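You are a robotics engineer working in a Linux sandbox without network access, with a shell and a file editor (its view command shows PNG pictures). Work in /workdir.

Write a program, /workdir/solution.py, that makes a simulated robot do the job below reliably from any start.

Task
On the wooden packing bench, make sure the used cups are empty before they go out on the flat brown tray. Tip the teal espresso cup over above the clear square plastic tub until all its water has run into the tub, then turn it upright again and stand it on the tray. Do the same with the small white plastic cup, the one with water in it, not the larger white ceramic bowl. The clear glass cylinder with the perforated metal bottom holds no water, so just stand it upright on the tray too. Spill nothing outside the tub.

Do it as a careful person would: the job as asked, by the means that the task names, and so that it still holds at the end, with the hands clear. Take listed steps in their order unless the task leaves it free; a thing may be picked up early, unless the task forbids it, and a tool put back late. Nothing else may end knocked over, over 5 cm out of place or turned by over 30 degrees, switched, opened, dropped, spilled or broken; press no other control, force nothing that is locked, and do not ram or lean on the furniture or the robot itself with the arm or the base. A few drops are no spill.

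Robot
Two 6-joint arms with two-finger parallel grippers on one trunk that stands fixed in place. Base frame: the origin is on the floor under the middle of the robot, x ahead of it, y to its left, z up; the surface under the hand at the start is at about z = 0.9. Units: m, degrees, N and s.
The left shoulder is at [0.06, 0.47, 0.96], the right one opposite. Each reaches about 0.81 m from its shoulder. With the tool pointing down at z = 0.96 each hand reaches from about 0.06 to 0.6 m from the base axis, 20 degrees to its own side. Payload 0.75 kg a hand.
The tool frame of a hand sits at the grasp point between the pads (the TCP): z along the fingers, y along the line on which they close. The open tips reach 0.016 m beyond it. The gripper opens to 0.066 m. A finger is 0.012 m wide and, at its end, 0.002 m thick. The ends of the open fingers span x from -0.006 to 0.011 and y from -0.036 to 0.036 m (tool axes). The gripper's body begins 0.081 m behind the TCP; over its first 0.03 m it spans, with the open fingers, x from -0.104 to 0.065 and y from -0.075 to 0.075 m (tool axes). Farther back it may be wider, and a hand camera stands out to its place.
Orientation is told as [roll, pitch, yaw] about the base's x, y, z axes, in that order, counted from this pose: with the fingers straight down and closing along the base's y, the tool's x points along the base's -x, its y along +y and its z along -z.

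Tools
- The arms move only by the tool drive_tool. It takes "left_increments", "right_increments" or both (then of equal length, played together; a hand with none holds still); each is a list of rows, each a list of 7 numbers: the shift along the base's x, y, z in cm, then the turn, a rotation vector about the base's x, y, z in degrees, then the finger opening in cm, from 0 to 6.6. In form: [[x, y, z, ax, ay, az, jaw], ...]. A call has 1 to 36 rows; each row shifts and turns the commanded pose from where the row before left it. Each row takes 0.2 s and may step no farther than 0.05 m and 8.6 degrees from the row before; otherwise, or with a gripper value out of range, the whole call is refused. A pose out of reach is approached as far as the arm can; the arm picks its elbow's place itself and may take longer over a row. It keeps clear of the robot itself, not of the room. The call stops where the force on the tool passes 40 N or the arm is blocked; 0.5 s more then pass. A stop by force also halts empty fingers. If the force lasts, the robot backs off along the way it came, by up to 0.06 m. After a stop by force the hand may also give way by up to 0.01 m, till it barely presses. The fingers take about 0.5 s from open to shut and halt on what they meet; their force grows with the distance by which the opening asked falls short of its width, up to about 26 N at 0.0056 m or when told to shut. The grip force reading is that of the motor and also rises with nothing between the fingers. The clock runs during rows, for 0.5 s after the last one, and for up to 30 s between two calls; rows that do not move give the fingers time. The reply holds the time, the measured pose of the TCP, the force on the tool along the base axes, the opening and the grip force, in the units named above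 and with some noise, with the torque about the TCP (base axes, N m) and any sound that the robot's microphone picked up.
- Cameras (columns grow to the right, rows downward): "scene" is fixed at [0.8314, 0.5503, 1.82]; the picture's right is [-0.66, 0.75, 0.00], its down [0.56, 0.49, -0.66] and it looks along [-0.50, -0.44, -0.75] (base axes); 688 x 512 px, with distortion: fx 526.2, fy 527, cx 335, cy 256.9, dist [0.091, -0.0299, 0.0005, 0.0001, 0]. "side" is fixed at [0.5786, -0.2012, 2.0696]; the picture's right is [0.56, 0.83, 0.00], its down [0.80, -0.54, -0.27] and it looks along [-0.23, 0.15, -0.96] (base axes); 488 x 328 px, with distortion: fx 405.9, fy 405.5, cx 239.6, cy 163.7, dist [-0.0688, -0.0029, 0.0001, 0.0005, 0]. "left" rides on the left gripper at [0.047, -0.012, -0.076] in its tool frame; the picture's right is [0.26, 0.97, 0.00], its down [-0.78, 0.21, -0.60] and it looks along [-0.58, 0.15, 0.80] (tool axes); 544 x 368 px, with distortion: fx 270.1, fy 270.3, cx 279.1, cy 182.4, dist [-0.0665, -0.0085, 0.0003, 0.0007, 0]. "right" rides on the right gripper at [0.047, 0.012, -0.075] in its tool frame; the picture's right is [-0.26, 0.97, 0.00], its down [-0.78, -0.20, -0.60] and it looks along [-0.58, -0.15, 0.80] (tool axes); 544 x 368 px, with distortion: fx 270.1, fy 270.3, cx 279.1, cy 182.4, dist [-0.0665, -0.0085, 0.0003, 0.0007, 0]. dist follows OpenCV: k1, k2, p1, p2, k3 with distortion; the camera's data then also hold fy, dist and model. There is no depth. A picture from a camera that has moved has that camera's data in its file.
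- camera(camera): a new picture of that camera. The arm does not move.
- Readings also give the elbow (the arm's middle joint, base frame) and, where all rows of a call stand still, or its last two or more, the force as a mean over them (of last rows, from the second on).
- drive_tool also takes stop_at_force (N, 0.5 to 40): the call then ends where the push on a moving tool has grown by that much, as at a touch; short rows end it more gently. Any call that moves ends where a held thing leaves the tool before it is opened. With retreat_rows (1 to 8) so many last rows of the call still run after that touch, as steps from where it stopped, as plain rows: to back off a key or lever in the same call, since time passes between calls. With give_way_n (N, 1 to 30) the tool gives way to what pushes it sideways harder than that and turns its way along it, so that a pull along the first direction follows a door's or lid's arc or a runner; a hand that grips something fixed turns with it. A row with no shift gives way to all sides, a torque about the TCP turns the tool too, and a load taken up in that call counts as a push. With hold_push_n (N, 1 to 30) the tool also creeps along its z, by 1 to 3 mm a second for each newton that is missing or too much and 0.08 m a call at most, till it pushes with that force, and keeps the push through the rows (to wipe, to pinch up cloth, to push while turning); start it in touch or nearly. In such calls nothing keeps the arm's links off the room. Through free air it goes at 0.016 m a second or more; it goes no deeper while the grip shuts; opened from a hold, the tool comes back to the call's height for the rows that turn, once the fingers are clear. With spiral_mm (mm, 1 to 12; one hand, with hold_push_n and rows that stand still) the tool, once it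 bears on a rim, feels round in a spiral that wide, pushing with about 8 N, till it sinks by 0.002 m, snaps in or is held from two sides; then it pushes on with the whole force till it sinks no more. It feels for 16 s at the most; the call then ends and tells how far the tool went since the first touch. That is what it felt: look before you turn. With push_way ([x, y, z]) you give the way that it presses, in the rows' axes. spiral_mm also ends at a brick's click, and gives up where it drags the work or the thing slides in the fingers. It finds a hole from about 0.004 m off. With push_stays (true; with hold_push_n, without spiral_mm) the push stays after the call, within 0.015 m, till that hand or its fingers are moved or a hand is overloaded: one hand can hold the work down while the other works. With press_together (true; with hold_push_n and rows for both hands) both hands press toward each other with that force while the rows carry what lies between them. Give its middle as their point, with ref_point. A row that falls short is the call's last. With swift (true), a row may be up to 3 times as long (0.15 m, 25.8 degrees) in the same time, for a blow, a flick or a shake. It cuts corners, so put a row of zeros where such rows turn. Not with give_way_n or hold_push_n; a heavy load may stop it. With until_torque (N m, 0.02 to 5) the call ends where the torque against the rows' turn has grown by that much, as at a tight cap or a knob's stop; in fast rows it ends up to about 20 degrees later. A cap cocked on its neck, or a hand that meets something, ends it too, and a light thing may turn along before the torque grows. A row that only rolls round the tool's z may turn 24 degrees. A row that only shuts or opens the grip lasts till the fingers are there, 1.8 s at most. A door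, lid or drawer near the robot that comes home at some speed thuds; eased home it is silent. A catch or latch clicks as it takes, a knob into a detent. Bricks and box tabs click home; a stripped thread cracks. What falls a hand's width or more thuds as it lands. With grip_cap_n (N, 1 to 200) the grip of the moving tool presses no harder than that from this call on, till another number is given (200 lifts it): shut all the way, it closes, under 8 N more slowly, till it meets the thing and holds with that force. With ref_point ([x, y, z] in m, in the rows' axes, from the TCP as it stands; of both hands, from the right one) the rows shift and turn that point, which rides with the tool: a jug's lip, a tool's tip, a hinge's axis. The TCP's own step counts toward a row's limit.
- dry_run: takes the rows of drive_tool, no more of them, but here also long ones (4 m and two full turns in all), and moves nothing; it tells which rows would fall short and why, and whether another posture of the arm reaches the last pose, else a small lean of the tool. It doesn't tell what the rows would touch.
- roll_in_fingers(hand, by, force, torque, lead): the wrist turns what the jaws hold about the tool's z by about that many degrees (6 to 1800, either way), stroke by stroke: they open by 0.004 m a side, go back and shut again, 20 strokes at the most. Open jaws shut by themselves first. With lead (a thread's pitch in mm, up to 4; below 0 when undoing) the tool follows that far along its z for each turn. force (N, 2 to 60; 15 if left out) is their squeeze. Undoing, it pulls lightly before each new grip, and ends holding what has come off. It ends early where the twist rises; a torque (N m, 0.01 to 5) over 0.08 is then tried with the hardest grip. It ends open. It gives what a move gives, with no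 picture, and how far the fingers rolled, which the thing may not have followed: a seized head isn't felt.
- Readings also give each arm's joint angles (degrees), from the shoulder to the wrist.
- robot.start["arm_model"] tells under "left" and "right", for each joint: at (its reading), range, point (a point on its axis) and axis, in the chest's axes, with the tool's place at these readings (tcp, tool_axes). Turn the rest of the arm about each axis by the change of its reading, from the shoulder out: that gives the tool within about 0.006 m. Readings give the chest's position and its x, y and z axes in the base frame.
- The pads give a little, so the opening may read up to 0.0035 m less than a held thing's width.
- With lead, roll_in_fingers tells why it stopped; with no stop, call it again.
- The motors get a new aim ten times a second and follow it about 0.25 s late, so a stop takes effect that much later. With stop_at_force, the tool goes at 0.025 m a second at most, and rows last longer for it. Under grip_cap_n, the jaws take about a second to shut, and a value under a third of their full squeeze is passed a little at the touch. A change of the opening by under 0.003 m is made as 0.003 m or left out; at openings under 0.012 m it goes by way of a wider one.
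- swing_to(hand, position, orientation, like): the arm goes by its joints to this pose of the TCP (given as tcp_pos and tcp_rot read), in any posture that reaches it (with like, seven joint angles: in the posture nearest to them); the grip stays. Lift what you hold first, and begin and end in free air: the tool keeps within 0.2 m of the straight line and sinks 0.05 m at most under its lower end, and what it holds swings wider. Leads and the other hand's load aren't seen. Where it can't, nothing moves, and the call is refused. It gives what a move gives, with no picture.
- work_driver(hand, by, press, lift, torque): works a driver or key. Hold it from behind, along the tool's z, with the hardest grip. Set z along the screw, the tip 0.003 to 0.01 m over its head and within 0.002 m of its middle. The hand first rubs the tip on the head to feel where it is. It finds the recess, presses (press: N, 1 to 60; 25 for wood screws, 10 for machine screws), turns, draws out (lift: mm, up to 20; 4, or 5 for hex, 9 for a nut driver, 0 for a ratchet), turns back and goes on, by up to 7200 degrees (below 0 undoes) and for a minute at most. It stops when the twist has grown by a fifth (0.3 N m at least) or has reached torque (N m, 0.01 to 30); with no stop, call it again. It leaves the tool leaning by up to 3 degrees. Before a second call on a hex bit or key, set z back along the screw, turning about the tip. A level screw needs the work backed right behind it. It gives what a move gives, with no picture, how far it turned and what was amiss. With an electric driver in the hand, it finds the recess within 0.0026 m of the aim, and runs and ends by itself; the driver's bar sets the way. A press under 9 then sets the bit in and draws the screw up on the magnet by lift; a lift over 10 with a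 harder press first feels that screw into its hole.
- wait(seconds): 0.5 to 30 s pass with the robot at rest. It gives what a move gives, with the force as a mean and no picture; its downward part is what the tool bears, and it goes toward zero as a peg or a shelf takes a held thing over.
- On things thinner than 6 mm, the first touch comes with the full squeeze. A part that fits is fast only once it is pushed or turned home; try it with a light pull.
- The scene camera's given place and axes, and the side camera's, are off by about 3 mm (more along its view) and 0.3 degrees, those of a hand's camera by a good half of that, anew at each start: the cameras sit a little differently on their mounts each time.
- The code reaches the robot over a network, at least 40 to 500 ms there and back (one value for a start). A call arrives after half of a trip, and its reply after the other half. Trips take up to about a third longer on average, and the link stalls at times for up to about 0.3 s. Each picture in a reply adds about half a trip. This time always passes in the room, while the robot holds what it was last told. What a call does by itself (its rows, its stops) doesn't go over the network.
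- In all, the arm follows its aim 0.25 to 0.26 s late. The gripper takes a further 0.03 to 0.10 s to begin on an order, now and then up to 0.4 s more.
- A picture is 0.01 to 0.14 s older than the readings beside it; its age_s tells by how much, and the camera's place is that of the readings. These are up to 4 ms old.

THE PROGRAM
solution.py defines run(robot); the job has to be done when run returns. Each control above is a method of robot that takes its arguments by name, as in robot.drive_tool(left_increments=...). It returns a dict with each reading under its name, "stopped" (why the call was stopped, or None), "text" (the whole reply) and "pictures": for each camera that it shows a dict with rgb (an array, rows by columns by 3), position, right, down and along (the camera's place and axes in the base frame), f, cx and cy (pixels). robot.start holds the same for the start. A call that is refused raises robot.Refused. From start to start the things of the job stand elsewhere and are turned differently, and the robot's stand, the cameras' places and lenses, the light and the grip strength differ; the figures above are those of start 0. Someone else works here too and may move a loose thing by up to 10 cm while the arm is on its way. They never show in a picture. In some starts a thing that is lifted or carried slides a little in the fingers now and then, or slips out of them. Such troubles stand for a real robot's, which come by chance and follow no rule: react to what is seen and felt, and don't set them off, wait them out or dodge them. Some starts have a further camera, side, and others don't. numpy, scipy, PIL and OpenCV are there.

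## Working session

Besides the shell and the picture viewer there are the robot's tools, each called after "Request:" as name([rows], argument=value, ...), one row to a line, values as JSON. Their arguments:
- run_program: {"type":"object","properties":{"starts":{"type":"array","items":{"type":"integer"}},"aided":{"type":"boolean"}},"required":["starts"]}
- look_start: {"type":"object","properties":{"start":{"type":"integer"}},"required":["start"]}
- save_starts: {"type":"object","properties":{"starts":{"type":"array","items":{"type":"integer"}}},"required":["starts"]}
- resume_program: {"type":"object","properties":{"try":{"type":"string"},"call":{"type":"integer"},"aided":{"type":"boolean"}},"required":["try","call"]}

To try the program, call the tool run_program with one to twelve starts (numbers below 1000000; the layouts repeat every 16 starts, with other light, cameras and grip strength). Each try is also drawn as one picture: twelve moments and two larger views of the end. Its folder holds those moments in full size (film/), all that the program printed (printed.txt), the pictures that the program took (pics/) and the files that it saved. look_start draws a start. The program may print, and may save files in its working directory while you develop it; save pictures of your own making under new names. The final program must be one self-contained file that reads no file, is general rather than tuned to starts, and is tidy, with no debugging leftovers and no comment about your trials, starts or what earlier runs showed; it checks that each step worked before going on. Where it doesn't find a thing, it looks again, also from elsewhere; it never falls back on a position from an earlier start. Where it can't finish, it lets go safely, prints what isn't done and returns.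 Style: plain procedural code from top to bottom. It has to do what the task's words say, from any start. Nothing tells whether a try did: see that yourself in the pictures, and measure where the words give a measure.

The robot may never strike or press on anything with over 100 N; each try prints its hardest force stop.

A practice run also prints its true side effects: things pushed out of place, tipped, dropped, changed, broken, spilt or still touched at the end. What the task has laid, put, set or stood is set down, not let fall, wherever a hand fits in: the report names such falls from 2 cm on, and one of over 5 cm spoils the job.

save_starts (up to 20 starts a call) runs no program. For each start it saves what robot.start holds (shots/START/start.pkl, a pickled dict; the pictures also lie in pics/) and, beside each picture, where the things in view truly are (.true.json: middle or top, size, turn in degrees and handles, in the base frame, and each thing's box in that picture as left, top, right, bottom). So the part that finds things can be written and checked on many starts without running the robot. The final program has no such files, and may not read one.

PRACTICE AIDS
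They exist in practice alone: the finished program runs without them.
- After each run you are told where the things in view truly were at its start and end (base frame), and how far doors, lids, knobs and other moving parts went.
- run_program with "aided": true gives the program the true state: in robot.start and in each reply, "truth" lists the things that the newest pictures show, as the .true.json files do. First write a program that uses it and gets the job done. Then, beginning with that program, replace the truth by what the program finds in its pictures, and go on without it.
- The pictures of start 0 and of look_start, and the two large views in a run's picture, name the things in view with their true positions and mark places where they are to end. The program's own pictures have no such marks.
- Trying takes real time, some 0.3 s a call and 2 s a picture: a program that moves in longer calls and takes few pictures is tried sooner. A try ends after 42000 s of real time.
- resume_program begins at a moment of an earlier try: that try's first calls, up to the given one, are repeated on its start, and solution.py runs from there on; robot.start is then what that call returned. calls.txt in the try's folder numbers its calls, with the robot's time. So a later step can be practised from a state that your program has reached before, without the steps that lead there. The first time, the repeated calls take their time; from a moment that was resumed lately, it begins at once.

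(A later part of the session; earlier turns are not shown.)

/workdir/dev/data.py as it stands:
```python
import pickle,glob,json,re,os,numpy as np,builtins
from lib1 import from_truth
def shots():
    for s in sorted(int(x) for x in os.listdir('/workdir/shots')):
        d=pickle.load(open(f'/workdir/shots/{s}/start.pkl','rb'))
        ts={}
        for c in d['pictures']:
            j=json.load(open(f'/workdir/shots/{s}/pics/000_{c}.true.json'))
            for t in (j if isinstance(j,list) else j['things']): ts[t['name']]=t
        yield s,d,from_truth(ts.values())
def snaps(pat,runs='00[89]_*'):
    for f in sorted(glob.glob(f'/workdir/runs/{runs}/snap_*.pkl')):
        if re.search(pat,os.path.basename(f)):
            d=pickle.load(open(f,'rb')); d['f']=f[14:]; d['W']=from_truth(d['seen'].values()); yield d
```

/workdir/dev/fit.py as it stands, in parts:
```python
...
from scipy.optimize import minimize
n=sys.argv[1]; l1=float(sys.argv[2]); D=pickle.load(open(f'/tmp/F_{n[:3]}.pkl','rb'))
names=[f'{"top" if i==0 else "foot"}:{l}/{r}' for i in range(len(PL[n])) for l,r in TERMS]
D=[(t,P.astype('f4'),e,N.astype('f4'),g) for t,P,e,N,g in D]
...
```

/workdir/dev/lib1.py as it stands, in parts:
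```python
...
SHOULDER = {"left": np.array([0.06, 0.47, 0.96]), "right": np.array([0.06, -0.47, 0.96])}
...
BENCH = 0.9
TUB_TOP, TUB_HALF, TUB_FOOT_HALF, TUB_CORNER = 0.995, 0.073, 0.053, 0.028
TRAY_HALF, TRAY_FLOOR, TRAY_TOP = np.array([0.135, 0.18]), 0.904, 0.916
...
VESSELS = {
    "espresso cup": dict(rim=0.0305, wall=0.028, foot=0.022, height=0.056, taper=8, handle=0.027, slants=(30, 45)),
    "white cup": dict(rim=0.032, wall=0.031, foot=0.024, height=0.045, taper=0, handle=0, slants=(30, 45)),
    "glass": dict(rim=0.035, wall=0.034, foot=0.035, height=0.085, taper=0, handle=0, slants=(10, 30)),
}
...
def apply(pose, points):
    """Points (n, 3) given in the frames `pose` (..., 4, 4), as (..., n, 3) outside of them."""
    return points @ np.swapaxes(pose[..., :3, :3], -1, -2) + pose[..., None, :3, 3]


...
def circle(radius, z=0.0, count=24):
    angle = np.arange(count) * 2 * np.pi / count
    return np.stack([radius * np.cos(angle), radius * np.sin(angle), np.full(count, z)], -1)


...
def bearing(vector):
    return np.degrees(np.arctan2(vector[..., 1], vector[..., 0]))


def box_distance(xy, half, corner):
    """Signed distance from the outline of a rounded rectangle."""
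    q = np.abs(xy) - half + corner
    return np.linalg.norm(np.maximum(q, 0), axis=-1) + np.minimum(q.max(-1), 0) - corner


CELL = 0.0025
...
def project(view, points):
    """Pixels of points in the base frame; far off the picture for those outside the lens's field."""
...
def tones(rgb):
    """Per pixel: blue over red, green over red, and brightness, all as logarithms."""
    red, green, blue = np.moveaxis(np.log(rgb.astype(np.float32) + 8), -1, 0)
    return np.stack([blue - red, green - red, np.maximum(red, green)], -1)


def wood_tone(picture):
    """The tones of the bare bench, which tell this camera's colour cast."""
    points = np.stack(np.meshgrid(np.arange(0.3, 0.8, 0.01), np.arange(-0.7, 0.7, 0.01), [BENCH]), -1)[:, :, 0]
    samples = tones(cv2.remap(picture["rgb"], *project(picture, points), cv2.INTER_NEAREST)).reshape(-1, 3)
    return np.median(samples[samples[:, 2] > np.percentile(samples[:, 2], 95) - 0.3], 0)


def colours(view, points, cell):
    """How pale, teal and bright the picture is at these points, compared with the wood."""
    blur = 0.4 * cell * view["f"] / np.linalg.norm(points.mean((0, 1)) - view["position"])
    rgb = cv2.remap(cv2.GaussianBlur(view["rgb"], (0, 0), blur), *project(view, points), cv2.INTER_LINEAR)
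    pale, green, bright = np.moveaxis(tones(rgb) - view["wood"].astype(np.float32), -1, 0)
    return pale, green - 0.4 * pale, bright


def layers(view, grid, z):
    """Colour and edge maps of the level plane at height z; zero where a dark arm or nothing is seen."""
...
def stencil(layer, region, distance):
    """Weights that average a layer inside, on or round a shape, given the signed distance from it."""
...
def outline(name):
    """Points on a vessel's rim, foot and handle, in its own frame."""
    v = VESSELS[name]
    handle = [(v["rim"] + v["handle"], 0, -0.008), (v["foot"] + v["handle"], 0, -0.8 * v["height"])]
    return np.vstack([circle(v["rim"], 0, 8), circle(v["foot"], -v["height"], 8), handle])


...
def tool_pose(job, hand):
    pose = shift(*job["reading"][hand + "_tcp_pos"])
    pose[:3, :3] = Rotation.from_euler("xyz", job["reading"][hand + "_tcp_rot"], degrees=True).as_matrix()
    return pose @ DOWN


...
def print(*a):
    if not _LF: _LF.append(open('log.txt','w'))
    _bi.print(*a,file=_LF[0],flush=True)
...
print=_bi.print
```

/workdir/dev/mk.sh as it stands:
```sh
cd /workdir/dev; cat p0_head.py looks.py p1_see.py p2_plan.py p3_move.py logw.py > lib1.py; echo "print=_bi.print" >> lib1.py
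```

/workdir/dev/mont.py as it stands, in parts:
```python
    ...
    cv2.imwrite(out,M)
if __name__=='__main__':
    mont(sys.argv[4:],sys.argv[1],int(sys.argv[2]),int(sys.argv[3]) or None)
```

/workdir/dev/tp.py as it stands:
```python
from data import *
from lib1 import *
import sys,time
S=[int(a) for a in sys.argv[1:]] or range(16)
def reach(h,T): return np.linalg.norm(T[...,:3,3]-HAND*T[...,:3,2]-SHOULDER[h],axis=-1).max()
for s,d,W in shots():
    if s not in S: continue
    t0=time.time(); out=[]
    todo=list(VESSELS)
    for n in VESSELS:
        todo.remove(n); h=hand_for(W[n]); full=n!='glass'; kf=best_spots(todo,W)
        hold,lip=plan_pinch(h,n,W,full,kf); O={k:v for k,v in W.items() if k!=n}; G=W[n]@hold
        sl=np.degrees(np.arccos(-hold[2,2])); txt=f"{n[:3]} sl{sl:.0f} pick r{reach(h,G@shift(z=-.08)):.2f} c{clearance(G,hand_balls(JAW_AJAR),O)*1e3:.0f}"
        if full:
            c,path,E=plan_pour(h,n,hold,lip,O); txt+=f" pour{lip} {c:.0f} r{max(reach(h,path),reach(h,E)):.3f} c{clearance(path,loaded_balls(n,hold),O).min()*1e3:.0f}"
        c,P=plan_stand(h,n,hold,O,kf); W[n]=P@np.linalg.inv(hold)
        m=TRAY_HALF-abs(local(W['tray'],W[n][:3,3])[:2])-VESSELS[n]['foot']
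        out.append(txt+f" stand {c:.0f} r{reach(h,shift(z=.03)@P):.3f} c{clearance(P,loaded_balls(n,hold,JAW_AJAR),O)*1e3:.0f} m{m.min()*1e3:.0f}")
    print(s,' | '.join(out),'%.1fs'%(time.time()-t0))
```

View /workdir/dev/m1.png

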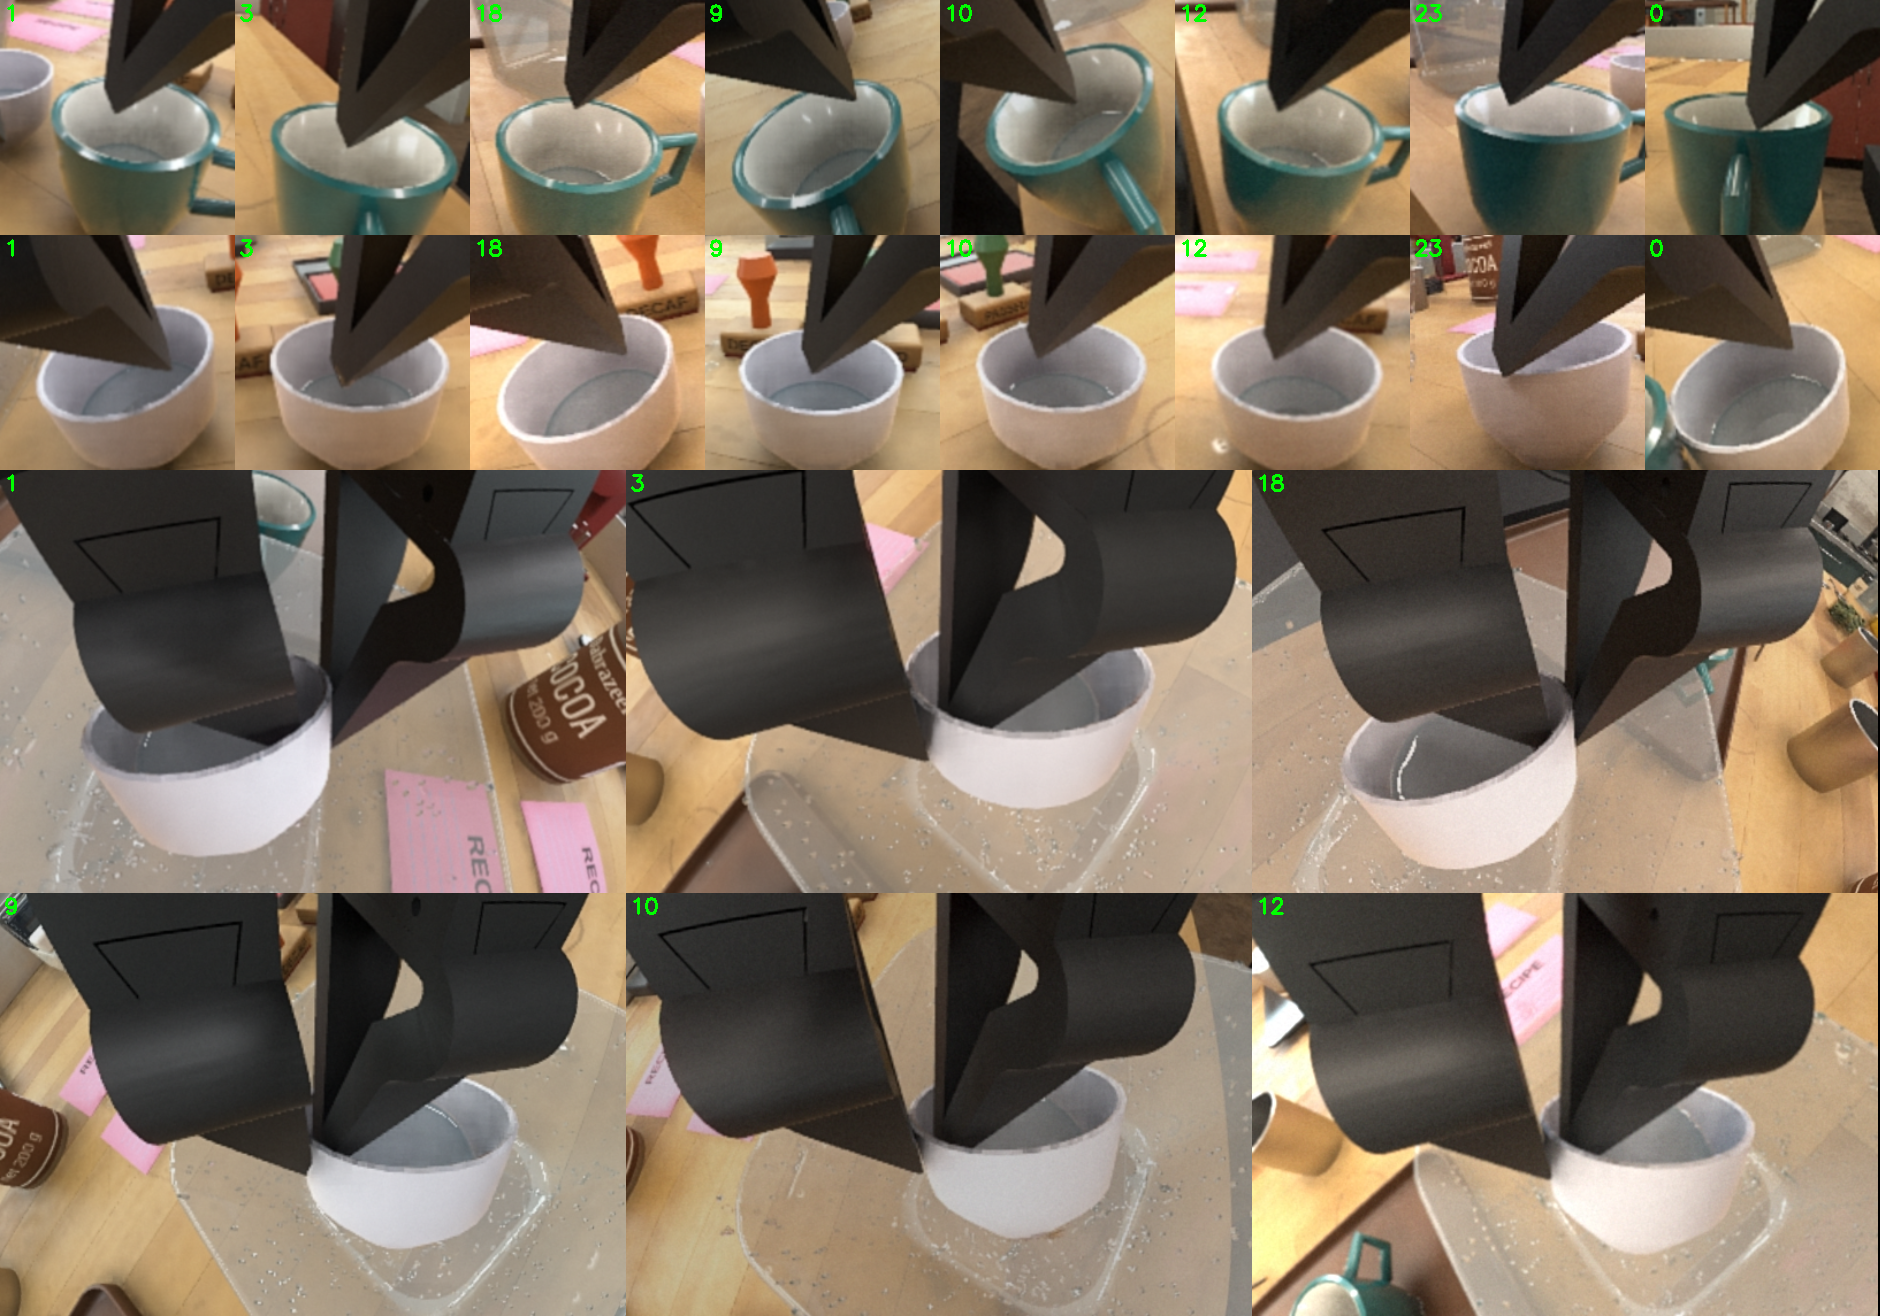

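```bash
cd /workdir/dev; cat > dr.py <<'E'
# date the droplets round the tub
from data import *
from lib1 import *
import sys
def lg(im): return np.log(im.astype('f4')+8)[...,1:].mean(-1)
hp=lambda g:cv2.GaussianBlur(g,(0,0),.8)-cv2.GaussianBlur(g,(0,0),4)
ims=[]
for R in sorted(glob.glob(f'/workdir/runs/{sys.argv[1]}')):
  for cam in('scene',):
    S=list(snaps(f'_{cam}_',os.path.basename(R)))
    a=lg(cv2.imread(f'{R}/pics/000_{cam}.png')); G=[lg(d['pic']['rgb'][...,::-1]) for d in S]
    free=lambda g:~ndimage.binary_dilation(np.abs(cv2.GaussianBlur(g-a,(0,0),2.5))>.45,iterations=9)
    F=[free(g) for g in G]; D=[hp(g)-hp(a) for g in G]
    v=S[-1]['pic']; W=S[-1]['W']; W0=S[0]['W']
    ok=np.zeros(a.shape,'u1'); P=lambda p:np.stack(project(v,p),-1).round().astype('i4')
    c=W['tub'][:3,3]; pts=c+circle(.25,0,48); pts[:,0]=np.maximum(pts[:,0],W['tray'][0,3]-.13); cv2.fillPoly(ok,[P(pts)],1)
    cv2.fillConvexPoly(ok,cv2.convexHull(P(np.vstack([c+circle(.085),c+circle(.105,.095)]))),0)
    cv2.fillConvexPoly(ok,P(apply(W['tray'],np.array([[1,1,0],[1,-1,0],[-1,-1,0],[-1,1,0]])*[.155,.2,0])),0)
    for w in (W,W0):
        for n in VESSELS:
            if n in w: cv2.fillConvexPoly(ok,cv2.convexHull(P(np.vstack([w[n][:3,3]+circle(.07),w[n][:3,3]+circle(.06,-.05)]))),0)
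    ok=(ok>0)&F[-1]; sd=1.48*np.median(abs(D[-1][ok])); th=max(4*sd,.022)
    Df=(D[-1]+D[-2])/2; m=ok&(abs(Df)>th)
    dist=np.linalg.norm(c-v['position']); area=(dist/v['f']*1e3)**2/abs((c-v['position'])[2]/dist)
    out=[]; first=np.full(a.shape,len(S)-1)
    for k in range(len(S)-1,-1,-1):
        has=(D[k]*np.sign(Df)>.5*abs(Df))&F[k]; 
        if k==len(S)-1: alive=m.copy()
        alive&=has|~F[k]; first[alive&has]=k
    print(os.path.basename(R),'sd %.3f total mm2 %.0f'%(sd,m.sum()*area),' '.join(f"{d['tag']}@{d['r']['time_s']:.0f}:{(m&(first<=k)).sum()*area:.0f}" for k,d in enumerate(S) if re.search('mid|end|whifar|espleft|hover|whileft|glafar|final',d['tag'])))
E
python3 dr.py '013*'; for r in 003_start0 004_start2 005_start2 006_start2 007_start7; do echo $r; tail -1 ../runs/$r/calls.txt; done
```

```text
013_start0 sd 0.004 total mm2 941 whifar@45:99 tubhover@54:298 whimid@63:378 whiend@68:418 whileft@83:497 glafar@89:517 final@106:941
013_start1 sd 0.007 total mm2 4514 tubhover@15:0 espmid@26:148 espend@32:193 espleft@49:694 whifar@54:1023 tubhover@66:1865 whimid@76:2115 whiend@82:2160 whileft@99:2206 glafar@105:3366 final@129:4514
013_start10 sd 0.003 total mm2 700 tubhover@15:47 espmid@25:47 espend@32:47 espleft@47:292 whifar@52:303 tubhover@64:548 whimid@73:618 whiend@79:618 whileft@96:671 glafar@103:700 final@124:700
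013_start12 sd 0.008 total mm2 854 tubhover@20:5 espmid@33:5 espend@40:147 espleft@59:348 whifar@64:370 tubhover@80:468 whimid@92:473 whiend@99:495 whileft@117:707 glafar@125:734 final@153:854
013_start18 sd 0.003 total mm2 2005 tubhover@14:26 espmid@23:157 espend@29:403 espleft@44:807 whifar@48:863 tubhover@60:922 whimid@68:1292 whiend@74:1344 whileft@89:1681 glafar@95:1774 glafar@101:1781 final@121:2005
013_start23 sd 0.005 total mm2 1385 tubhover@12:0 espmid@21:0 espend@26:0 espleft@40:153 whifar@43:157 whifar@51:229 whifar@58:362 whifar@66:588 whifar@74:644 glafar@85:1232 glafar@90:1240 final@108:1385
013_start3 sd 0.004 total mm2 2046 tubhover@15:43 espmid@25:43 espend@31:157 espleft@45:613 whifar@49:624 tubhover@60:1558 whimid@70:1710 whiend@76:1710 whileft@91:1905 glafar@97:1965 final@117:2046
013_start9 sd 0.004 total mm2 2118 tubhover@11:0 espmid@20:25 espend@25:25 espleft@38:599 whifar@42:886 tubhover@51:1256 whimid@59:1305 whiend@64:1346 whileft@78:2052 glafar@84:2060 final@101:2118
003_start0
23 25.4 s camera
004_start2
47 61.6 s camera
005_start2
111 145.0 s drive_tool
006_start2
60 119.7 s camera
007_start7
86 96.1 s camera
```

```bash
cd /workdir/dev; grep -h "truth glass\|truth tub" ../runs/013_start{10,18}/log.txt | head -12; python3 tp.py 0 1 7 | cut -c1-400; python3 - <<'E'
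from data import *
from lib1 import *
def wt(picture):
    points = np.stack(np.meshgrid(np.arange(0.28, 0.8, 0.005), np.arange(-0.7, 0.7, 0.005), [BENCH]), -1)[:, :, 0]
    s = tones(cv2.remap(picture["rgb"], *project(picture, points), cv2.INTER_NEAREST)).reshape(-1, 3)
    s=s[(s[:,0]<-.25)&(s[:,1]>s[:,0]*.6)&(s[:,1]<s[:,0]*.2)]
    k=s[:, 2] > np.percentile(s[:, 2], 95) - 0.3
    return np.median(s[k], 0).round(2),k.sum()
for s in (1,12,10):
    d0=pickle.load(open(f'/workdir/shots/{s}/start.pkl','rb'))['pictures']
    print(s,{c:(wood_tone(p).round(2),wt(p)) for c,p in d0.items()})
    for d in snaps('_(right|left)_',f'013_start{s}'):
        if re.search('near|hover|left|above',d['tag']): print('  ',d['cam'],d['tag'],wood_tone(d['pic']).round(2),*wt(d['pic']))
E
```

```text
      truth glass [0.474, 0.265, 0.944] -67.0 2 [0.9, 0.988]
      truth glass [0.357, 0.098, 0.977] -96.0 1 [0.934, 1.02]
      truth glass [0.358, 0.096, 0.946] -97.0 0 [0.904, 0.989]
      truth glass [0.446, 0.254, 0.942] 1.0 0 [0.9, 0.985]
      truth glass [0.449, 0.259, 0.945] 2.0 4 [0.899, 0.991]
      truth glass [0.383, 0.122, 0.979] -17.0 4 [0.933, 1.024]
      truth glass [0.384, 0.118, 0.948] -17.0 3 [0.903, 0.994]
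      truth glass [0.385, 0.117, 0.946] -17.0 0 [0.904, 0.989]
0 esp sl46 pick r0.48 c36 pour90 5 r0.553 c17 stand 7 r0.546 c35 m69 | whi sl30 pick r0.32 c150 pour120 4 r0.566 c22 stand 5 r0.512 c33 m38 | gla sl10 pick r0.43 c312 stand 3 r0.399 c123 m49 0.2s
1 esp sl31 pick r0.41 c33 pour120 12 r0.571 c15 stand 5 r0.528 c41 m41 | whi sl30 pick r0.40 c35 pour120 4 r0.556 c22 stand 5 r0.459 c38 m38 | gla sl10 pick r0.47 c336 stand 4 r0.537 c122 m49 0.2s
7 esp sl46 pick r0.24 c130 pour90 6 r0.550 c21 stand 26 r0.580 c11 m24 | whi sl45 pick r0.36 c66 pour120 4 r0.557 c14 stand 7 r0.545 c30 m38 | gla sl10 pick r0.42 c229 stand 3 r0.411 c109 m49 0.1s
1 {'scene': (array([-0.54, -0.21,  5.42], dtype=float32), (array([-0.54, -0.21,  5.42], dtype=float32), np.int64(12799))), 'right': (array([-0.46, -0.18,  5.46], dtype=float32), (array([-0.47, -0.18,  5.46], dtype=float32), np.int64(5424))), 'left': (array([-0.46, -0.19,  5.36], dtype=float32), (array([-0.46, -0.2 ,  5.36], dtype=float32), np.int64(5883))), 'side': (array([-0.58, -0.23,  5.38], dtype=float32), (array([-0.59, -0.23,  5.38], dtype=float32), np.int64(15271)))}
   right espnear [-0.34 -0.17  5.35] [-0.42 -0.17  5.35] 1750
   right tubhover [-0.21 -0.1   5.4 ] [-0.3  -0.12  5.38] 929
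   right traabove [-0.34 -0.15  5.35] [-0.38 -0.16  5.35] 2066
   right espleft [-0.4  -0.17  5.31] [-0.44 -0.17  5.38] 1996
   right whinear [-0.47 -0.18  5.39] [-0.48 -0.18  5.39] 2015
   right tubhover [-0.36 -0.17  5.35] [-0.43 -0.17  5.38] 3098
   right traabove [-0.33 -0.16  5.02] [-0.49 -0.19  5.19] 1284
   right whileft [-0.26 -0.12  4.96] [-0.42 -0.17  5.15] 948
   left glanear [-0.5  -0.21  5.31] [-0.5  -0.21  5.32] 3044
   left traabove [-0.38 -0.22  5.22] [-0.54 -0.23  5.24] 1137
   left glaleft [-0.25 -0.18  5.15] [-0.5  -0.2   5.23] 1864
12 {'scene': (array([-0.67, -0.26,  5.43], dtype=float32), (array([-0.67, -0.26,  5.42], dtype=float32), np.int64(11931))), 'right': (array([-0.6 , -0.23,  5.52], dtype=float32), (array([-0.61, -0.23,  5.52], dtype=float32), np.int64(6857))), 'left': (array([-0.62, -0.25,  5.31], dtype=float32), (array([-0.63, -0.25,  5.32], dtype=float32), np.int64(6315))), 'side': (array([-0.6 , -0.25,  5.41], dtype=float32), (array([-0.61, -0.25,  5.39], dtype=float32), np.int64(14773)))}
   right espnear [-0.22 -0.11  5.44] [-0.35 -0.16  5.38] 3883
   right tubhover [-0.57 -0.21  5.39] [-0.63 -0.22  5.41] 3344
   right traabove [-0.32 -0.14  5.46] [-0.41 -0.19  5.37] 1726
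   right espleft [-0.52 -0.21  5.37] [-0.54 -0.21  5.41] 2882
   right whinear [-0.31 -0.15  5.52] [-0.43 -0.18  5.46] 1754
   right tubhover [-0.5  -0.19  5.39] [-0.54 -0.2   5.44] 3498
   right traabove [-0.54 -0.21  5.42] [-0.57 -0.21  5.46] 1798
   right whileft [-0.59 -0.22  5.41] [-0.6  -0.23  5.43] 3643
   left glanear [-0.59 -0.24  5.31] [-0.6  -0.24  5.32] 3375
   left traabove [-0.6  -0.24  5.41] [-0.63 -0.24  5.41] 2509
   left glaleft [-0.61 -0.26  5.4 ] [-0.64 -0.26  5.38] 3390
10 {'scene': (array([-0.54, -0.19,  5.49], dtype=float32), (array([-0.55, -0.19,  5.49], dtype=float32), np.int64(17000))), 'right': (array([-0.47, -0.17,  5.38], dtype=float32), (array([-0.48, -0.18,  5.38], dtype=float32), np.int64(6256))), 'left': (array([-0.55, -0.2 ,  5.57], dtype=float32), (array([-0.59, -0.22,  5.57], dtype=float32), np.int64(5981))), 'side': (array([-0.48, -0.11,  5.57], dtype=float32), (array([-0.54, -0.21,  5.56], dtype=float32), np.int64(11608)))}
   right espnear [-0.17 -0.07  5.21] [-0.44 -0.16  5.36] 3600
   right tubhover [-0.26 -0.13  5.34] [-0.47 -0.16  5.3 ] 2440
   right traabove [-0.14 -0.05  5.35] [-0.48 -0.18  5.26] 1122
   right espleft [-0.46 -0.16  5.29] [-0.51 -0.19  5.3 ] 2683
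   right whinear [-0.4  -0.14  5.46] [-0.46 -0.15  5.46] 1744
   right tubhover [-0.33 -0.12  5.28] [-0.44 -0.14  5.31] 2262
   right traabove [-0.29 -0.16  5.27] [-0.46 -0.18  5.23] 1746
   right whileft [-0.49 -0.19  5.15] [-0.51 -0.19  5.16] 3794
   left glanear [-0.61 -0.27  5.53] [-0.62 -0.27  5.53] 2826
   left traabove [-0.45 -0.18  5.42] [-0.49 -0.2   5.43] 3304
   left glaleft [-0.55 -0.21  5.57] [-0.58 -0.23  5.56] 4047
```

```bash
cd /workdir/dev; python3 - <<'E'
import re
s=open('p1_see.py').read()
a=s.index('def wood_tone'); b=s.index('def colours')
s=s[:a]+'''def wood_tone(picture):
    """The tones of the bare bench, which tell this picture's colour cast and exposure."""
    points = np.stack(np.meshgrid(np.arange(0.28, 0.8, 0.01), np.arange(-0.7, 0.7, 0.01), [BENCH]), -1)[:, :, 0]
    samples = tones(cv2.remap(picture["rgb"], *project(picture, points), cv2.INTER_NEAREST)).reshape(-1, 3)
    blue, green, bright = samples.T
    wooden = (blue < -0.25) & (green > 0.6 * blue) & (green < 0.2 * blue)
    if wooden.sum() < 20:
        return np.float32([-0.55, -0.21, 5.4])
    wooden &= bright >= np.percentile(bright[wooden], 95) - 0.3
    return np.median(samples[wooden & (blue <= np.percentile(blue[wooden], 70))], 0)


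'''+s[b:]
open('p1_see.py','w').write(s)
E
sh mk.sh; python3 - <<'E'
from data import *
from lib1 import *
A=[];B=[]
for s,d,W in shots():
    for c in('scene','side'):
        v=d['pictures'][c]; v=dict(v,wood=wood_tone(v))
        g=np.stack(np.meshgrid(np.linspace(-.11,.11,23),np.linspace(-.16,.16,33),[.004]),-1)[:,:,0]
        p=np.array(colours(v,apply(W['tray'],g),.01)).reshape(3,-1)
        A.append(np.percentile(p,[10,50,90],axis=1).T.ravel())
        g=apply(W['tray'],np.stack(np.meshgrid(np.linspace(.15,.17,3),np.linspace(-.16,.16,33),[0]),-1)[:,:,0])
        p=np.array(colours(v,g,.01)).reshape(3,-1)
        B.append(np.percentile(p,[10,50,90],axis=1).T.ravel())
print(np.percentile(A,[0,5,25,50,75,95,100],axis=0).round(2)); print(np.percentile(B,[0,5,25,50,75,95,100],axis=0).round(2))
print(np.array([[*W['tray'][:2,3],bearing(W['tray'][:3,0])] for s,d,W in shots() if s<16]).round(3).T)
E
```

```text
[[-0.04  0.01  0.04 -0.11 -0.11 -0.1  -1.33 -0.49 -0.43]
 [ 0.02  0.06  0.1  -0.11 -0.1  -0.1  -0.49 -0.44 -0.42]
 [ 0.05  0.09  0.12 -0.11 -0.1  -0.09 -0.45 -0.41 -0.39]
 [ 0.08  0.13  0.17 -0.1  -0.1  -0.09 -0.43 -0.39 -0.36]
 [ 0.13  0.18  0.22 -0.1  -0.09 -0.08 -0.41 -0.36 -0.32]
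 [ 0.21  0.26  0.3  -0.09 -0.08 -0.07 -0.35 -0.3  -0.27]
 [ 0.24  0.3   0.58 -0.01 -0.    0.   -0.03  0.    0.02]]
[[-0.08 -0.02  0.01 -0.11 -0.07 -0.03 -2.27 -2.11 -2.07]
 [-0.07 -0.01  0.02 -0.08 -0.04 -0.02 -1.99 -1.42 -1.09]
 [-0.05  0.    0.04 -0.05 -0.    0.01 -0.22 -0.06  0.03]
 [-0.02  0.03  0.07 -0.03  0.    0.01 -0.18 -0.04  0.04]
 [ 0.03  0.07  0.2  -0.02  0.01  0.02 -0.15 -0.02  0.05]
 [ 0.22  0.44  0.54 -0.01  0.01  0.03 -0.1   0.    0.07]
 [ 0.4   0.57  0.63  0.14  0.17  0.2   0.06  0.09  0.09]]
[[   0.38     0.48     0.43     0.48     0.48     0.43     0.38     0.43     0.38     0.48     0.407    0.38     0.38     0.48     0.43     0.4  ]
 [   0.17     0.02     0.02     0.07     0.02     0.02     0.02     0.22     0.07     0.07     0.003    0.17     0.07    -0.03     0.02     0.199]
 [   0.       0.       0.       0.       0.       0.       0.       0.       0.       0.    -178.       0.       0.       0.       0.     179.   ]]
```

```bash
cd /workdir/dev; cat > train.py <<'E'
from data import *
from lib1 import *
import sys,time
PL={"espresso cup":[(0.056,0.0295,0.0295),(0.004,0.022,0.022)],"white cup":[(0.045,0.032,0.032),(0.004,0.024,0.024)],"glass":[(0.085,0.035,0.035),(0.004,0.034,0.034)],
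"tub":[(0.095,TUB_HALF,TUB_CORNER),(0.003,TUB_FOOT_HALF,TUB_CORNER)],"tray":[(0.014,TRAY_HALF,0.02)]}
TERMS=[('line','on'),('edge','on'),('wood','in'),('wood','round'),('misty','in'),('white','in'),('white','round'),('grey','in'),('teal','in'),('teal','on'),('brown','in'),('brown','round')]
def feats(n,v,grid,yaw,dz=0):
    rows,cols=(fft.fftfreq(s,1/s)*CELL for s in grid.shape[:2]); t=((rows[:,None]+1j*cols)*np.exp(-1j*np.radians(yaw)))[None]
    out=[]
    for h,half,c in PL[n]:
        M=layers(v,grid,BENCH+h+dz); d=box_distance(np.stack([t.real,t.imag],-1),half,c)
        for l,r in TERMS: out.append(fft.ifft2(fft.fft2(M[l].astype('c8'))*fft.fft2(stencil(l,r,d)[0]).conj()).real)
    return np.stack(out,-1)
def mkgrid(c,hx,hy):
    nx,ny=(fft.next_fast_len(int(2*h/CELL)) for h in(hx,hy))
    return np.stack(np.meshgrid((np.arange(nx)-nx//2)*CELL+c[0],(np.arange(ny)-ny//2)*CELL+c[1],indexing='ij'),-1)
def V(p): return dict(p,wood=wood_tone(p))
def masked(d):
    v=V(d['pic'])
    if d['cam']=='right' and d.get('extra') and d['r']['right_finger_gap']<.01:
        C=tool_pose({'reading':d['r']},'right')@np.linalg.inv(d['extra']['hold']); o=outline(d['extra']['name'])
        o=(o-o.mean(0))*1.25+o.mean(0)
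        v['rgb']=cv2.fillConvexPoly(v['rgb'].copy(),cv2.convexHull(np.stack(project(v,apply(C,o)),-1).astype('i4')),0)
    return v
def inview(v,p,m=0):
    u,w=project(v,p); return m<u<v['rgb'].shape[1]-m and m<w<v['rgb'].shape[0]-m
def cases(n):
    for s,d,W in shots():
        for c in('scene','side','left','right'):
            if n in W and (c=='scene' or s<32) and inview(d['pictures'][c],W[n][:3,3],10) and not(c in SHOULDER and (n=='tray' or s>=16)): yield f'{s}{c}',V(d['pictures'][c]),W,None,.022
    pat={'espresso cup':'right_esp(far|near|left)','white cup':'right_whi(far|near|left)','glass':'left_gla?(far|near|left)','tub':'right_tubhover|right_tublow','tray':'(scene|side)_(g|tra)?above'}[n]
    for d in snaps(pat,RUNS):
        yield d['f'][1:-4].replace('/snap','').replace('start',''),masked(d),d['W'],d['W'][n][:2,3],.022
RUNS='0[01][893-9]_*'
if __name__=='__main__':
  n=sys.argv[1]; D=[]
  for tag,v,W,c,tol in cases(n):
    g=mkgrid((.45,0),.36,.8) if c is None else mkgrid(c,*[.13+np.max(PL[n][0][1])+.02]*2)
    F=feats(n,v,g,bearing(W[n][:3,0]))
    d=np.linalg.norm(g-W[n][:2,3],axis=-1)
    ok=(np.min([np.linalg.norm(g-S[:2],axis=-1) for S in SHOULDER.values()],0)<.68)&(g[...,0]>.24)&(g[...,0]<.68)&(abs(g[...,1])<.66) if c is None else d<.13
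    if n!='espresso cup' and n in VESSELS and 'espresso cup' in W: ok&=np.linalg.norm(g-W['espresso cup'][:2,3],axis=-1)>.05
    if n=='glass' and 'white cup' in W: ok&=np.linalg.norm(g-W['white cup'][:2,3],axis=-1)>.05
    neg=ok&(d>.035)
    k=F[...,0]+F[...,1]+F[...,-len(TERMS)]+F[...,1-len(TERMS)]; k=k+(F[...,[4,5,9,10]].sum(-1) if n!='tray' else F[...,10])*.3
    neg&=(k>np.percentile(k[neg],85))|(np.random.rand(*k.shape)<.02)
    D.append((tag,F[d<tol].astype('f2'),(g-W[n][:2,3])[d<tol].astype('f4'),F[neg].astype('f2'),g[neg].astype('f4')))
  pickle.dump(D,open(f'/tmp/F_{n[:3]}.pkl','wb'))
E
ls ../runs/009_start5 | head -40 | tr '\n' ' '; time (for n in "espresso cup" "white cup" glass; do python3 train.py "$n"; done & for n in tub tray; do python3 train.py $n; done; wait); for n in "espresso cup" "white cup" glass tub tray; do python3 fit.py "$n" 0.003; done
```

```text
calls.txt film film.png log.txt moves.pkl pics printed.txt snap_002_right_espfar.pkl snap_003_scene_espfar.pkl snap_005_right_espnear.pkl snap_008_right_whifar.pkl snap_009_scene_whifar.pkl snap_011_right_whinear.pkl snap_014_right_entry.pkl snap_015_scene_entry.pkl snap_016_side_entry.pkl snap_018_right_dry.pkl snap_021_right_end.pkl snap_024_right_above.pkl snap_025_scene_above.pkl snap_026_side_above.pkl snap_029_left_gl0far.pkl snap_030_scene_gl0far.pkl snap_032_left_gl0near.pkl snap_035_left_gl30far.pkl snap_036_scene_gl30far.pkl snap_038_left_gl30near.pkl snap_040_left_at.pkl snap_042_scene_shut.pkl snap_044_scene_g0.pkl snap_046_scene_g44.pkl snap_048_scene_g76.pkl snap_050_scene_g108.pkl snap_052_scene_g0.pkl snap_054_left_gabove.pkl snap_055_scene_gabove.pkl snap_057_scene_gdown.pkl snap_061_scene_final.pkl snap_062_side_final.pkl solution.py espresso cup top:line/on=0.37 top:wood/in=-0.83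 top:misty/in=0.70 top:white/in=1.23 top:white/round=-0.67 top:grey/in=0.25 top:teal/in=-2.79 top:teal/on=5.81 foot:edge/on=0.35 foot:wood/in=-1.14 foot:misty/in=-1.81 foot:white/in=-0.49 foot:grey/in=0.16 foot:teal/in=0.89 foot:teal/on=-0.93 foot:brown/in=0.28 b -2.23
pos [1.83 2.38 3.1  3.61 5.33] neg [0.17 1.01 1.26 1.57 2.57] wrong 1 of 168
  -0.10 pos 2.47 neg 2.57 10side [ 3. -2.] [ 0.47 -0.54]
  0.41 pos 2.10 neg 1.69 16side [-3. -0.] [ 0.4  -0.35]
  0.75 pos 2.37 neg 1.62 19side [3. 3.] [ 0.58 -0.45]
  0.75 pos 2.04 neg 1.28 26side [ 5. -7.] [ 0.48 -0.54]
  0.82 pos 2.23 neg 1.41 17side [ 4. -7.] [ 0.52 -0.4 ]
  0.84 pos 1.83 neg 0.99 14scene [ 2. -7.] [0.39 0.4 ]
  0.87 pos 2.11 neg 1.25 21side [ 3. -1.] [ 0.52 -0.5 ]
  0.94 pos 2.23 neg 1.30 13side [-4.  2.] [0.28 0.65]
white cup top:line/on=1.96 top:misty/in=-1.93 top:grey/in=1.16 top:teal/on=0.99 top:brown/in=-3.50 foot:edge/on=0.75 foot:wood/in=-1.22 foot:misty/in=0.56 foot:brown/in=2.64 foot:brown/round=-1.30 b -2.52
pos [0.   1.64 2.84 3.09 4.52] neg [0.14 1.49 1.77 2.52 3.55] wrong 7 of 169
  -2.13 pos 1.42 neg 3.55 9right [-20.   4.] [ 0.53 -0.45]
  -2.00 pos 0.31 neg 2.31 4right [12.  3.] [ 0.54 -0.48]
  -1.45 pos 0.00 neg 1.45 15right [  4. -14.] [ 0.44 -0.16]
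  -0.65 pos 0.00 neg 0.65 7right [-2. 16.] [ 0.68 -0.58]
  -0.57 pos 1.31 neg 1.88 0right [ -7. -12.] [ 0.43 -0.16]
  -0.22 pos 1.73 neg 1.95 12right [ 0. -6.] [ 0.64 -0.54]
  -0.12 pos 2.00 neg 2.12 13_9_080_right_whileft [  0. -18.] [0.37 0.15]
  0.07 pos 1.70 neg 1.63 13_23_060_right_whinear [12.  5.] [ 0.53 -0.19]
glass top:line/on=1.32 top:wood/in=-0.72 top:misty/in=-0.83 top:white/in=-0.05 top:grey/in=-1.98 top:brown/in=0.19 foot:line/on=0.18 foot:edge/on=1.10 foot:wood/in=-0.84 foot:misty/in=0.83 foot:white/in=2.35 foot:white/round=-4.98 foot:grey/in=-1.53 foot:teal/on=-3.62 foot:brown/in=0.15 b -1.92
pos [0.   1.83 2.66 3.15 4.1 ] neg [0.   0.84 1.05 1.22 1.78] wrong 3 of 132
  -0.50 pos 0.00 neg 0.50 4left [-6. 20.] [0.68 0.48]
  -0.47 pos 0.00 neg 0.47 2left [-18.   4.] [0.68 0.28]
  -0.09 pos 0.20 neg 0.29 10left [ -4. -20.] [0.41 0.12]
  0.18 pos 1.35 neg 1.17 19scene [ -2. -10.] [ 0.66 -0.22]
  0.56 pos 1.48 neg 0.92 1scene [ 5. -4.] [ 0.53 -0.55]
  0.75 pos 2.11 neg 1.36 13_18_089_left_glanear [  5. -20.] [0.46 0.22]
  0.98 pos 1.82 neg 0.84 13left [12. 16.] [0.39 0.31]
  1.03 pos 1.84 neg 0.80 46scene [8. 6.] [ 0.33 -0.42]
tub top:line/on=1.84 top:wood/in=-2.98 top:misty/in=0.05 top:white/in=0.33 top:white/round=-1.36 top:brown/in=-0.05 top:brown/round=-0.29 foot:line/on=1.06 foot:edge/on=1.33 foot:wood/in=-1.93 foot:misty/in=-0.12 foot:white/in=-0.63 foot:white/round=-0.35 foot:grey/in=0.52 foot:brown/round=-1.22 b -0.92
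pos [-0.48  0.03  0.28  2.07  2.79] neg [-0.23  0.04  0.12  0.25  0.4 ] wrong 13 of 129
  -0.72 pos -0.41 neg 0.31 4right [-20.   6.] [ 0.61 -0.31]
  -0.48 pos -0.48 neg 0.00 13_18_019_right_tublow [ 12. -10.] [ 0.52 -0.38]
  -0.23 pos 0.01 neg 0.24 3right [20. -8.] [ 0.26 -0.3 ]
  -0.17 pos -0.17 neg 0.00 13_10_019_right_tublow [-10.   2.] [ 0.32 -0.39]
  -0.15 pos 0.07 neg 0.23 1right [-1. 12.] [ 0.68 -0.28]
  -0.08 pos 0.12 neg 0.20 13_12_056_right_tubhover [5. 0.] [ 0.35 -0.08]
  -0.05 pos -0.05 neg 0.00 13_18_015_right_tubhover [5. 2.] [ 0.5  -0.37]
  -0.05 pos 0.12 neg 0.17 13_9_056_right_tubhover [ 10. -18.] [ 0.42 -0.28]
tray top:line/on=6.61 top:edge/on=0.07 top:wood/in=-2.41 top:wood/round=1.13 top:misty/in=-3.34 top:grey/in=0.17 top:teal/on=-0.11 top:brown/in=1.90 top:brown/round=-3.90 b -2.51
pos [2.24 2.58 3.31 3.74 5.13] neg [0.54 1.39 1.58 1.89 2.09] wrong 0 of 182
  0.48 pos 2.45 neg 1.96 09_11_025_scene_above [10. -8.] [0.39 0.13]
  0.67 pos 2.53 neg 1.86 09_23_055_scene_gabove [ 5. -2.] [0.44 0.18]
  0.67 pos 2.29 neg 1.62 54scene [5. 5.] [0.38 0.06]
  0.69 pos 2.58 neg 1.89 11scene [10. -8.] [0.39 0.13]
  0.72 pos 2.62 neg 1.90 13_23_132_scene_traabove [ 5. -2.] [0.44 0.18]
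  1.03 pos 2.96 neg 1.94 23scene [ 5. -8.] [0.44 0.18]
  1.15 pos 2.40 neg 1.25 09_16_025_scene_above [10. -2.] [0.39 0.07]
  1.39 pos 2.84 neg 1.45 09_18_055_scene_gabove [  5. -18.] [ 0.44 -0.02]
real	0m59.915s
user	1m29.726s
sys	0m1.548s
```

```bash
cd /workdir/dev; python3 - <<'E'
from train import *
ims=[]
for d in list(snaps('right_tubhover','013*'))[:12]:
    v=masked(d); im=np.ascontiguousarray(d['pic']['rgb'][...,::-1]); T=d['W']['tub']
    a=np.linspace(0,2*np.pi,40,endpoint=False); u=np.stack([np.cos(a),np.sin(a)],1)
    for half,z in((TUB_HALF,.095),(TUB_FOOT_HALF,.003)):
        p=np.sign(u)*(half-TUB_CORNER)+u*TUB_CORNER
        for x,y in zip(*project(v,apply(T,np.column_stack([p,np.full(40,z)])))): cv2.circle(im,(int(x),int(y)),1,(0,0,255),-1)
    ims.append(cv2.resize(im[::-1,::-1],(470,318),interpolation=cv2.INTER_AREA))
cv2.imwrite('m1.png',np.vstack([np.hstack(ims[i:i+4]) for i in range(0,12,4)]))
E
```

```text
(no output)
```

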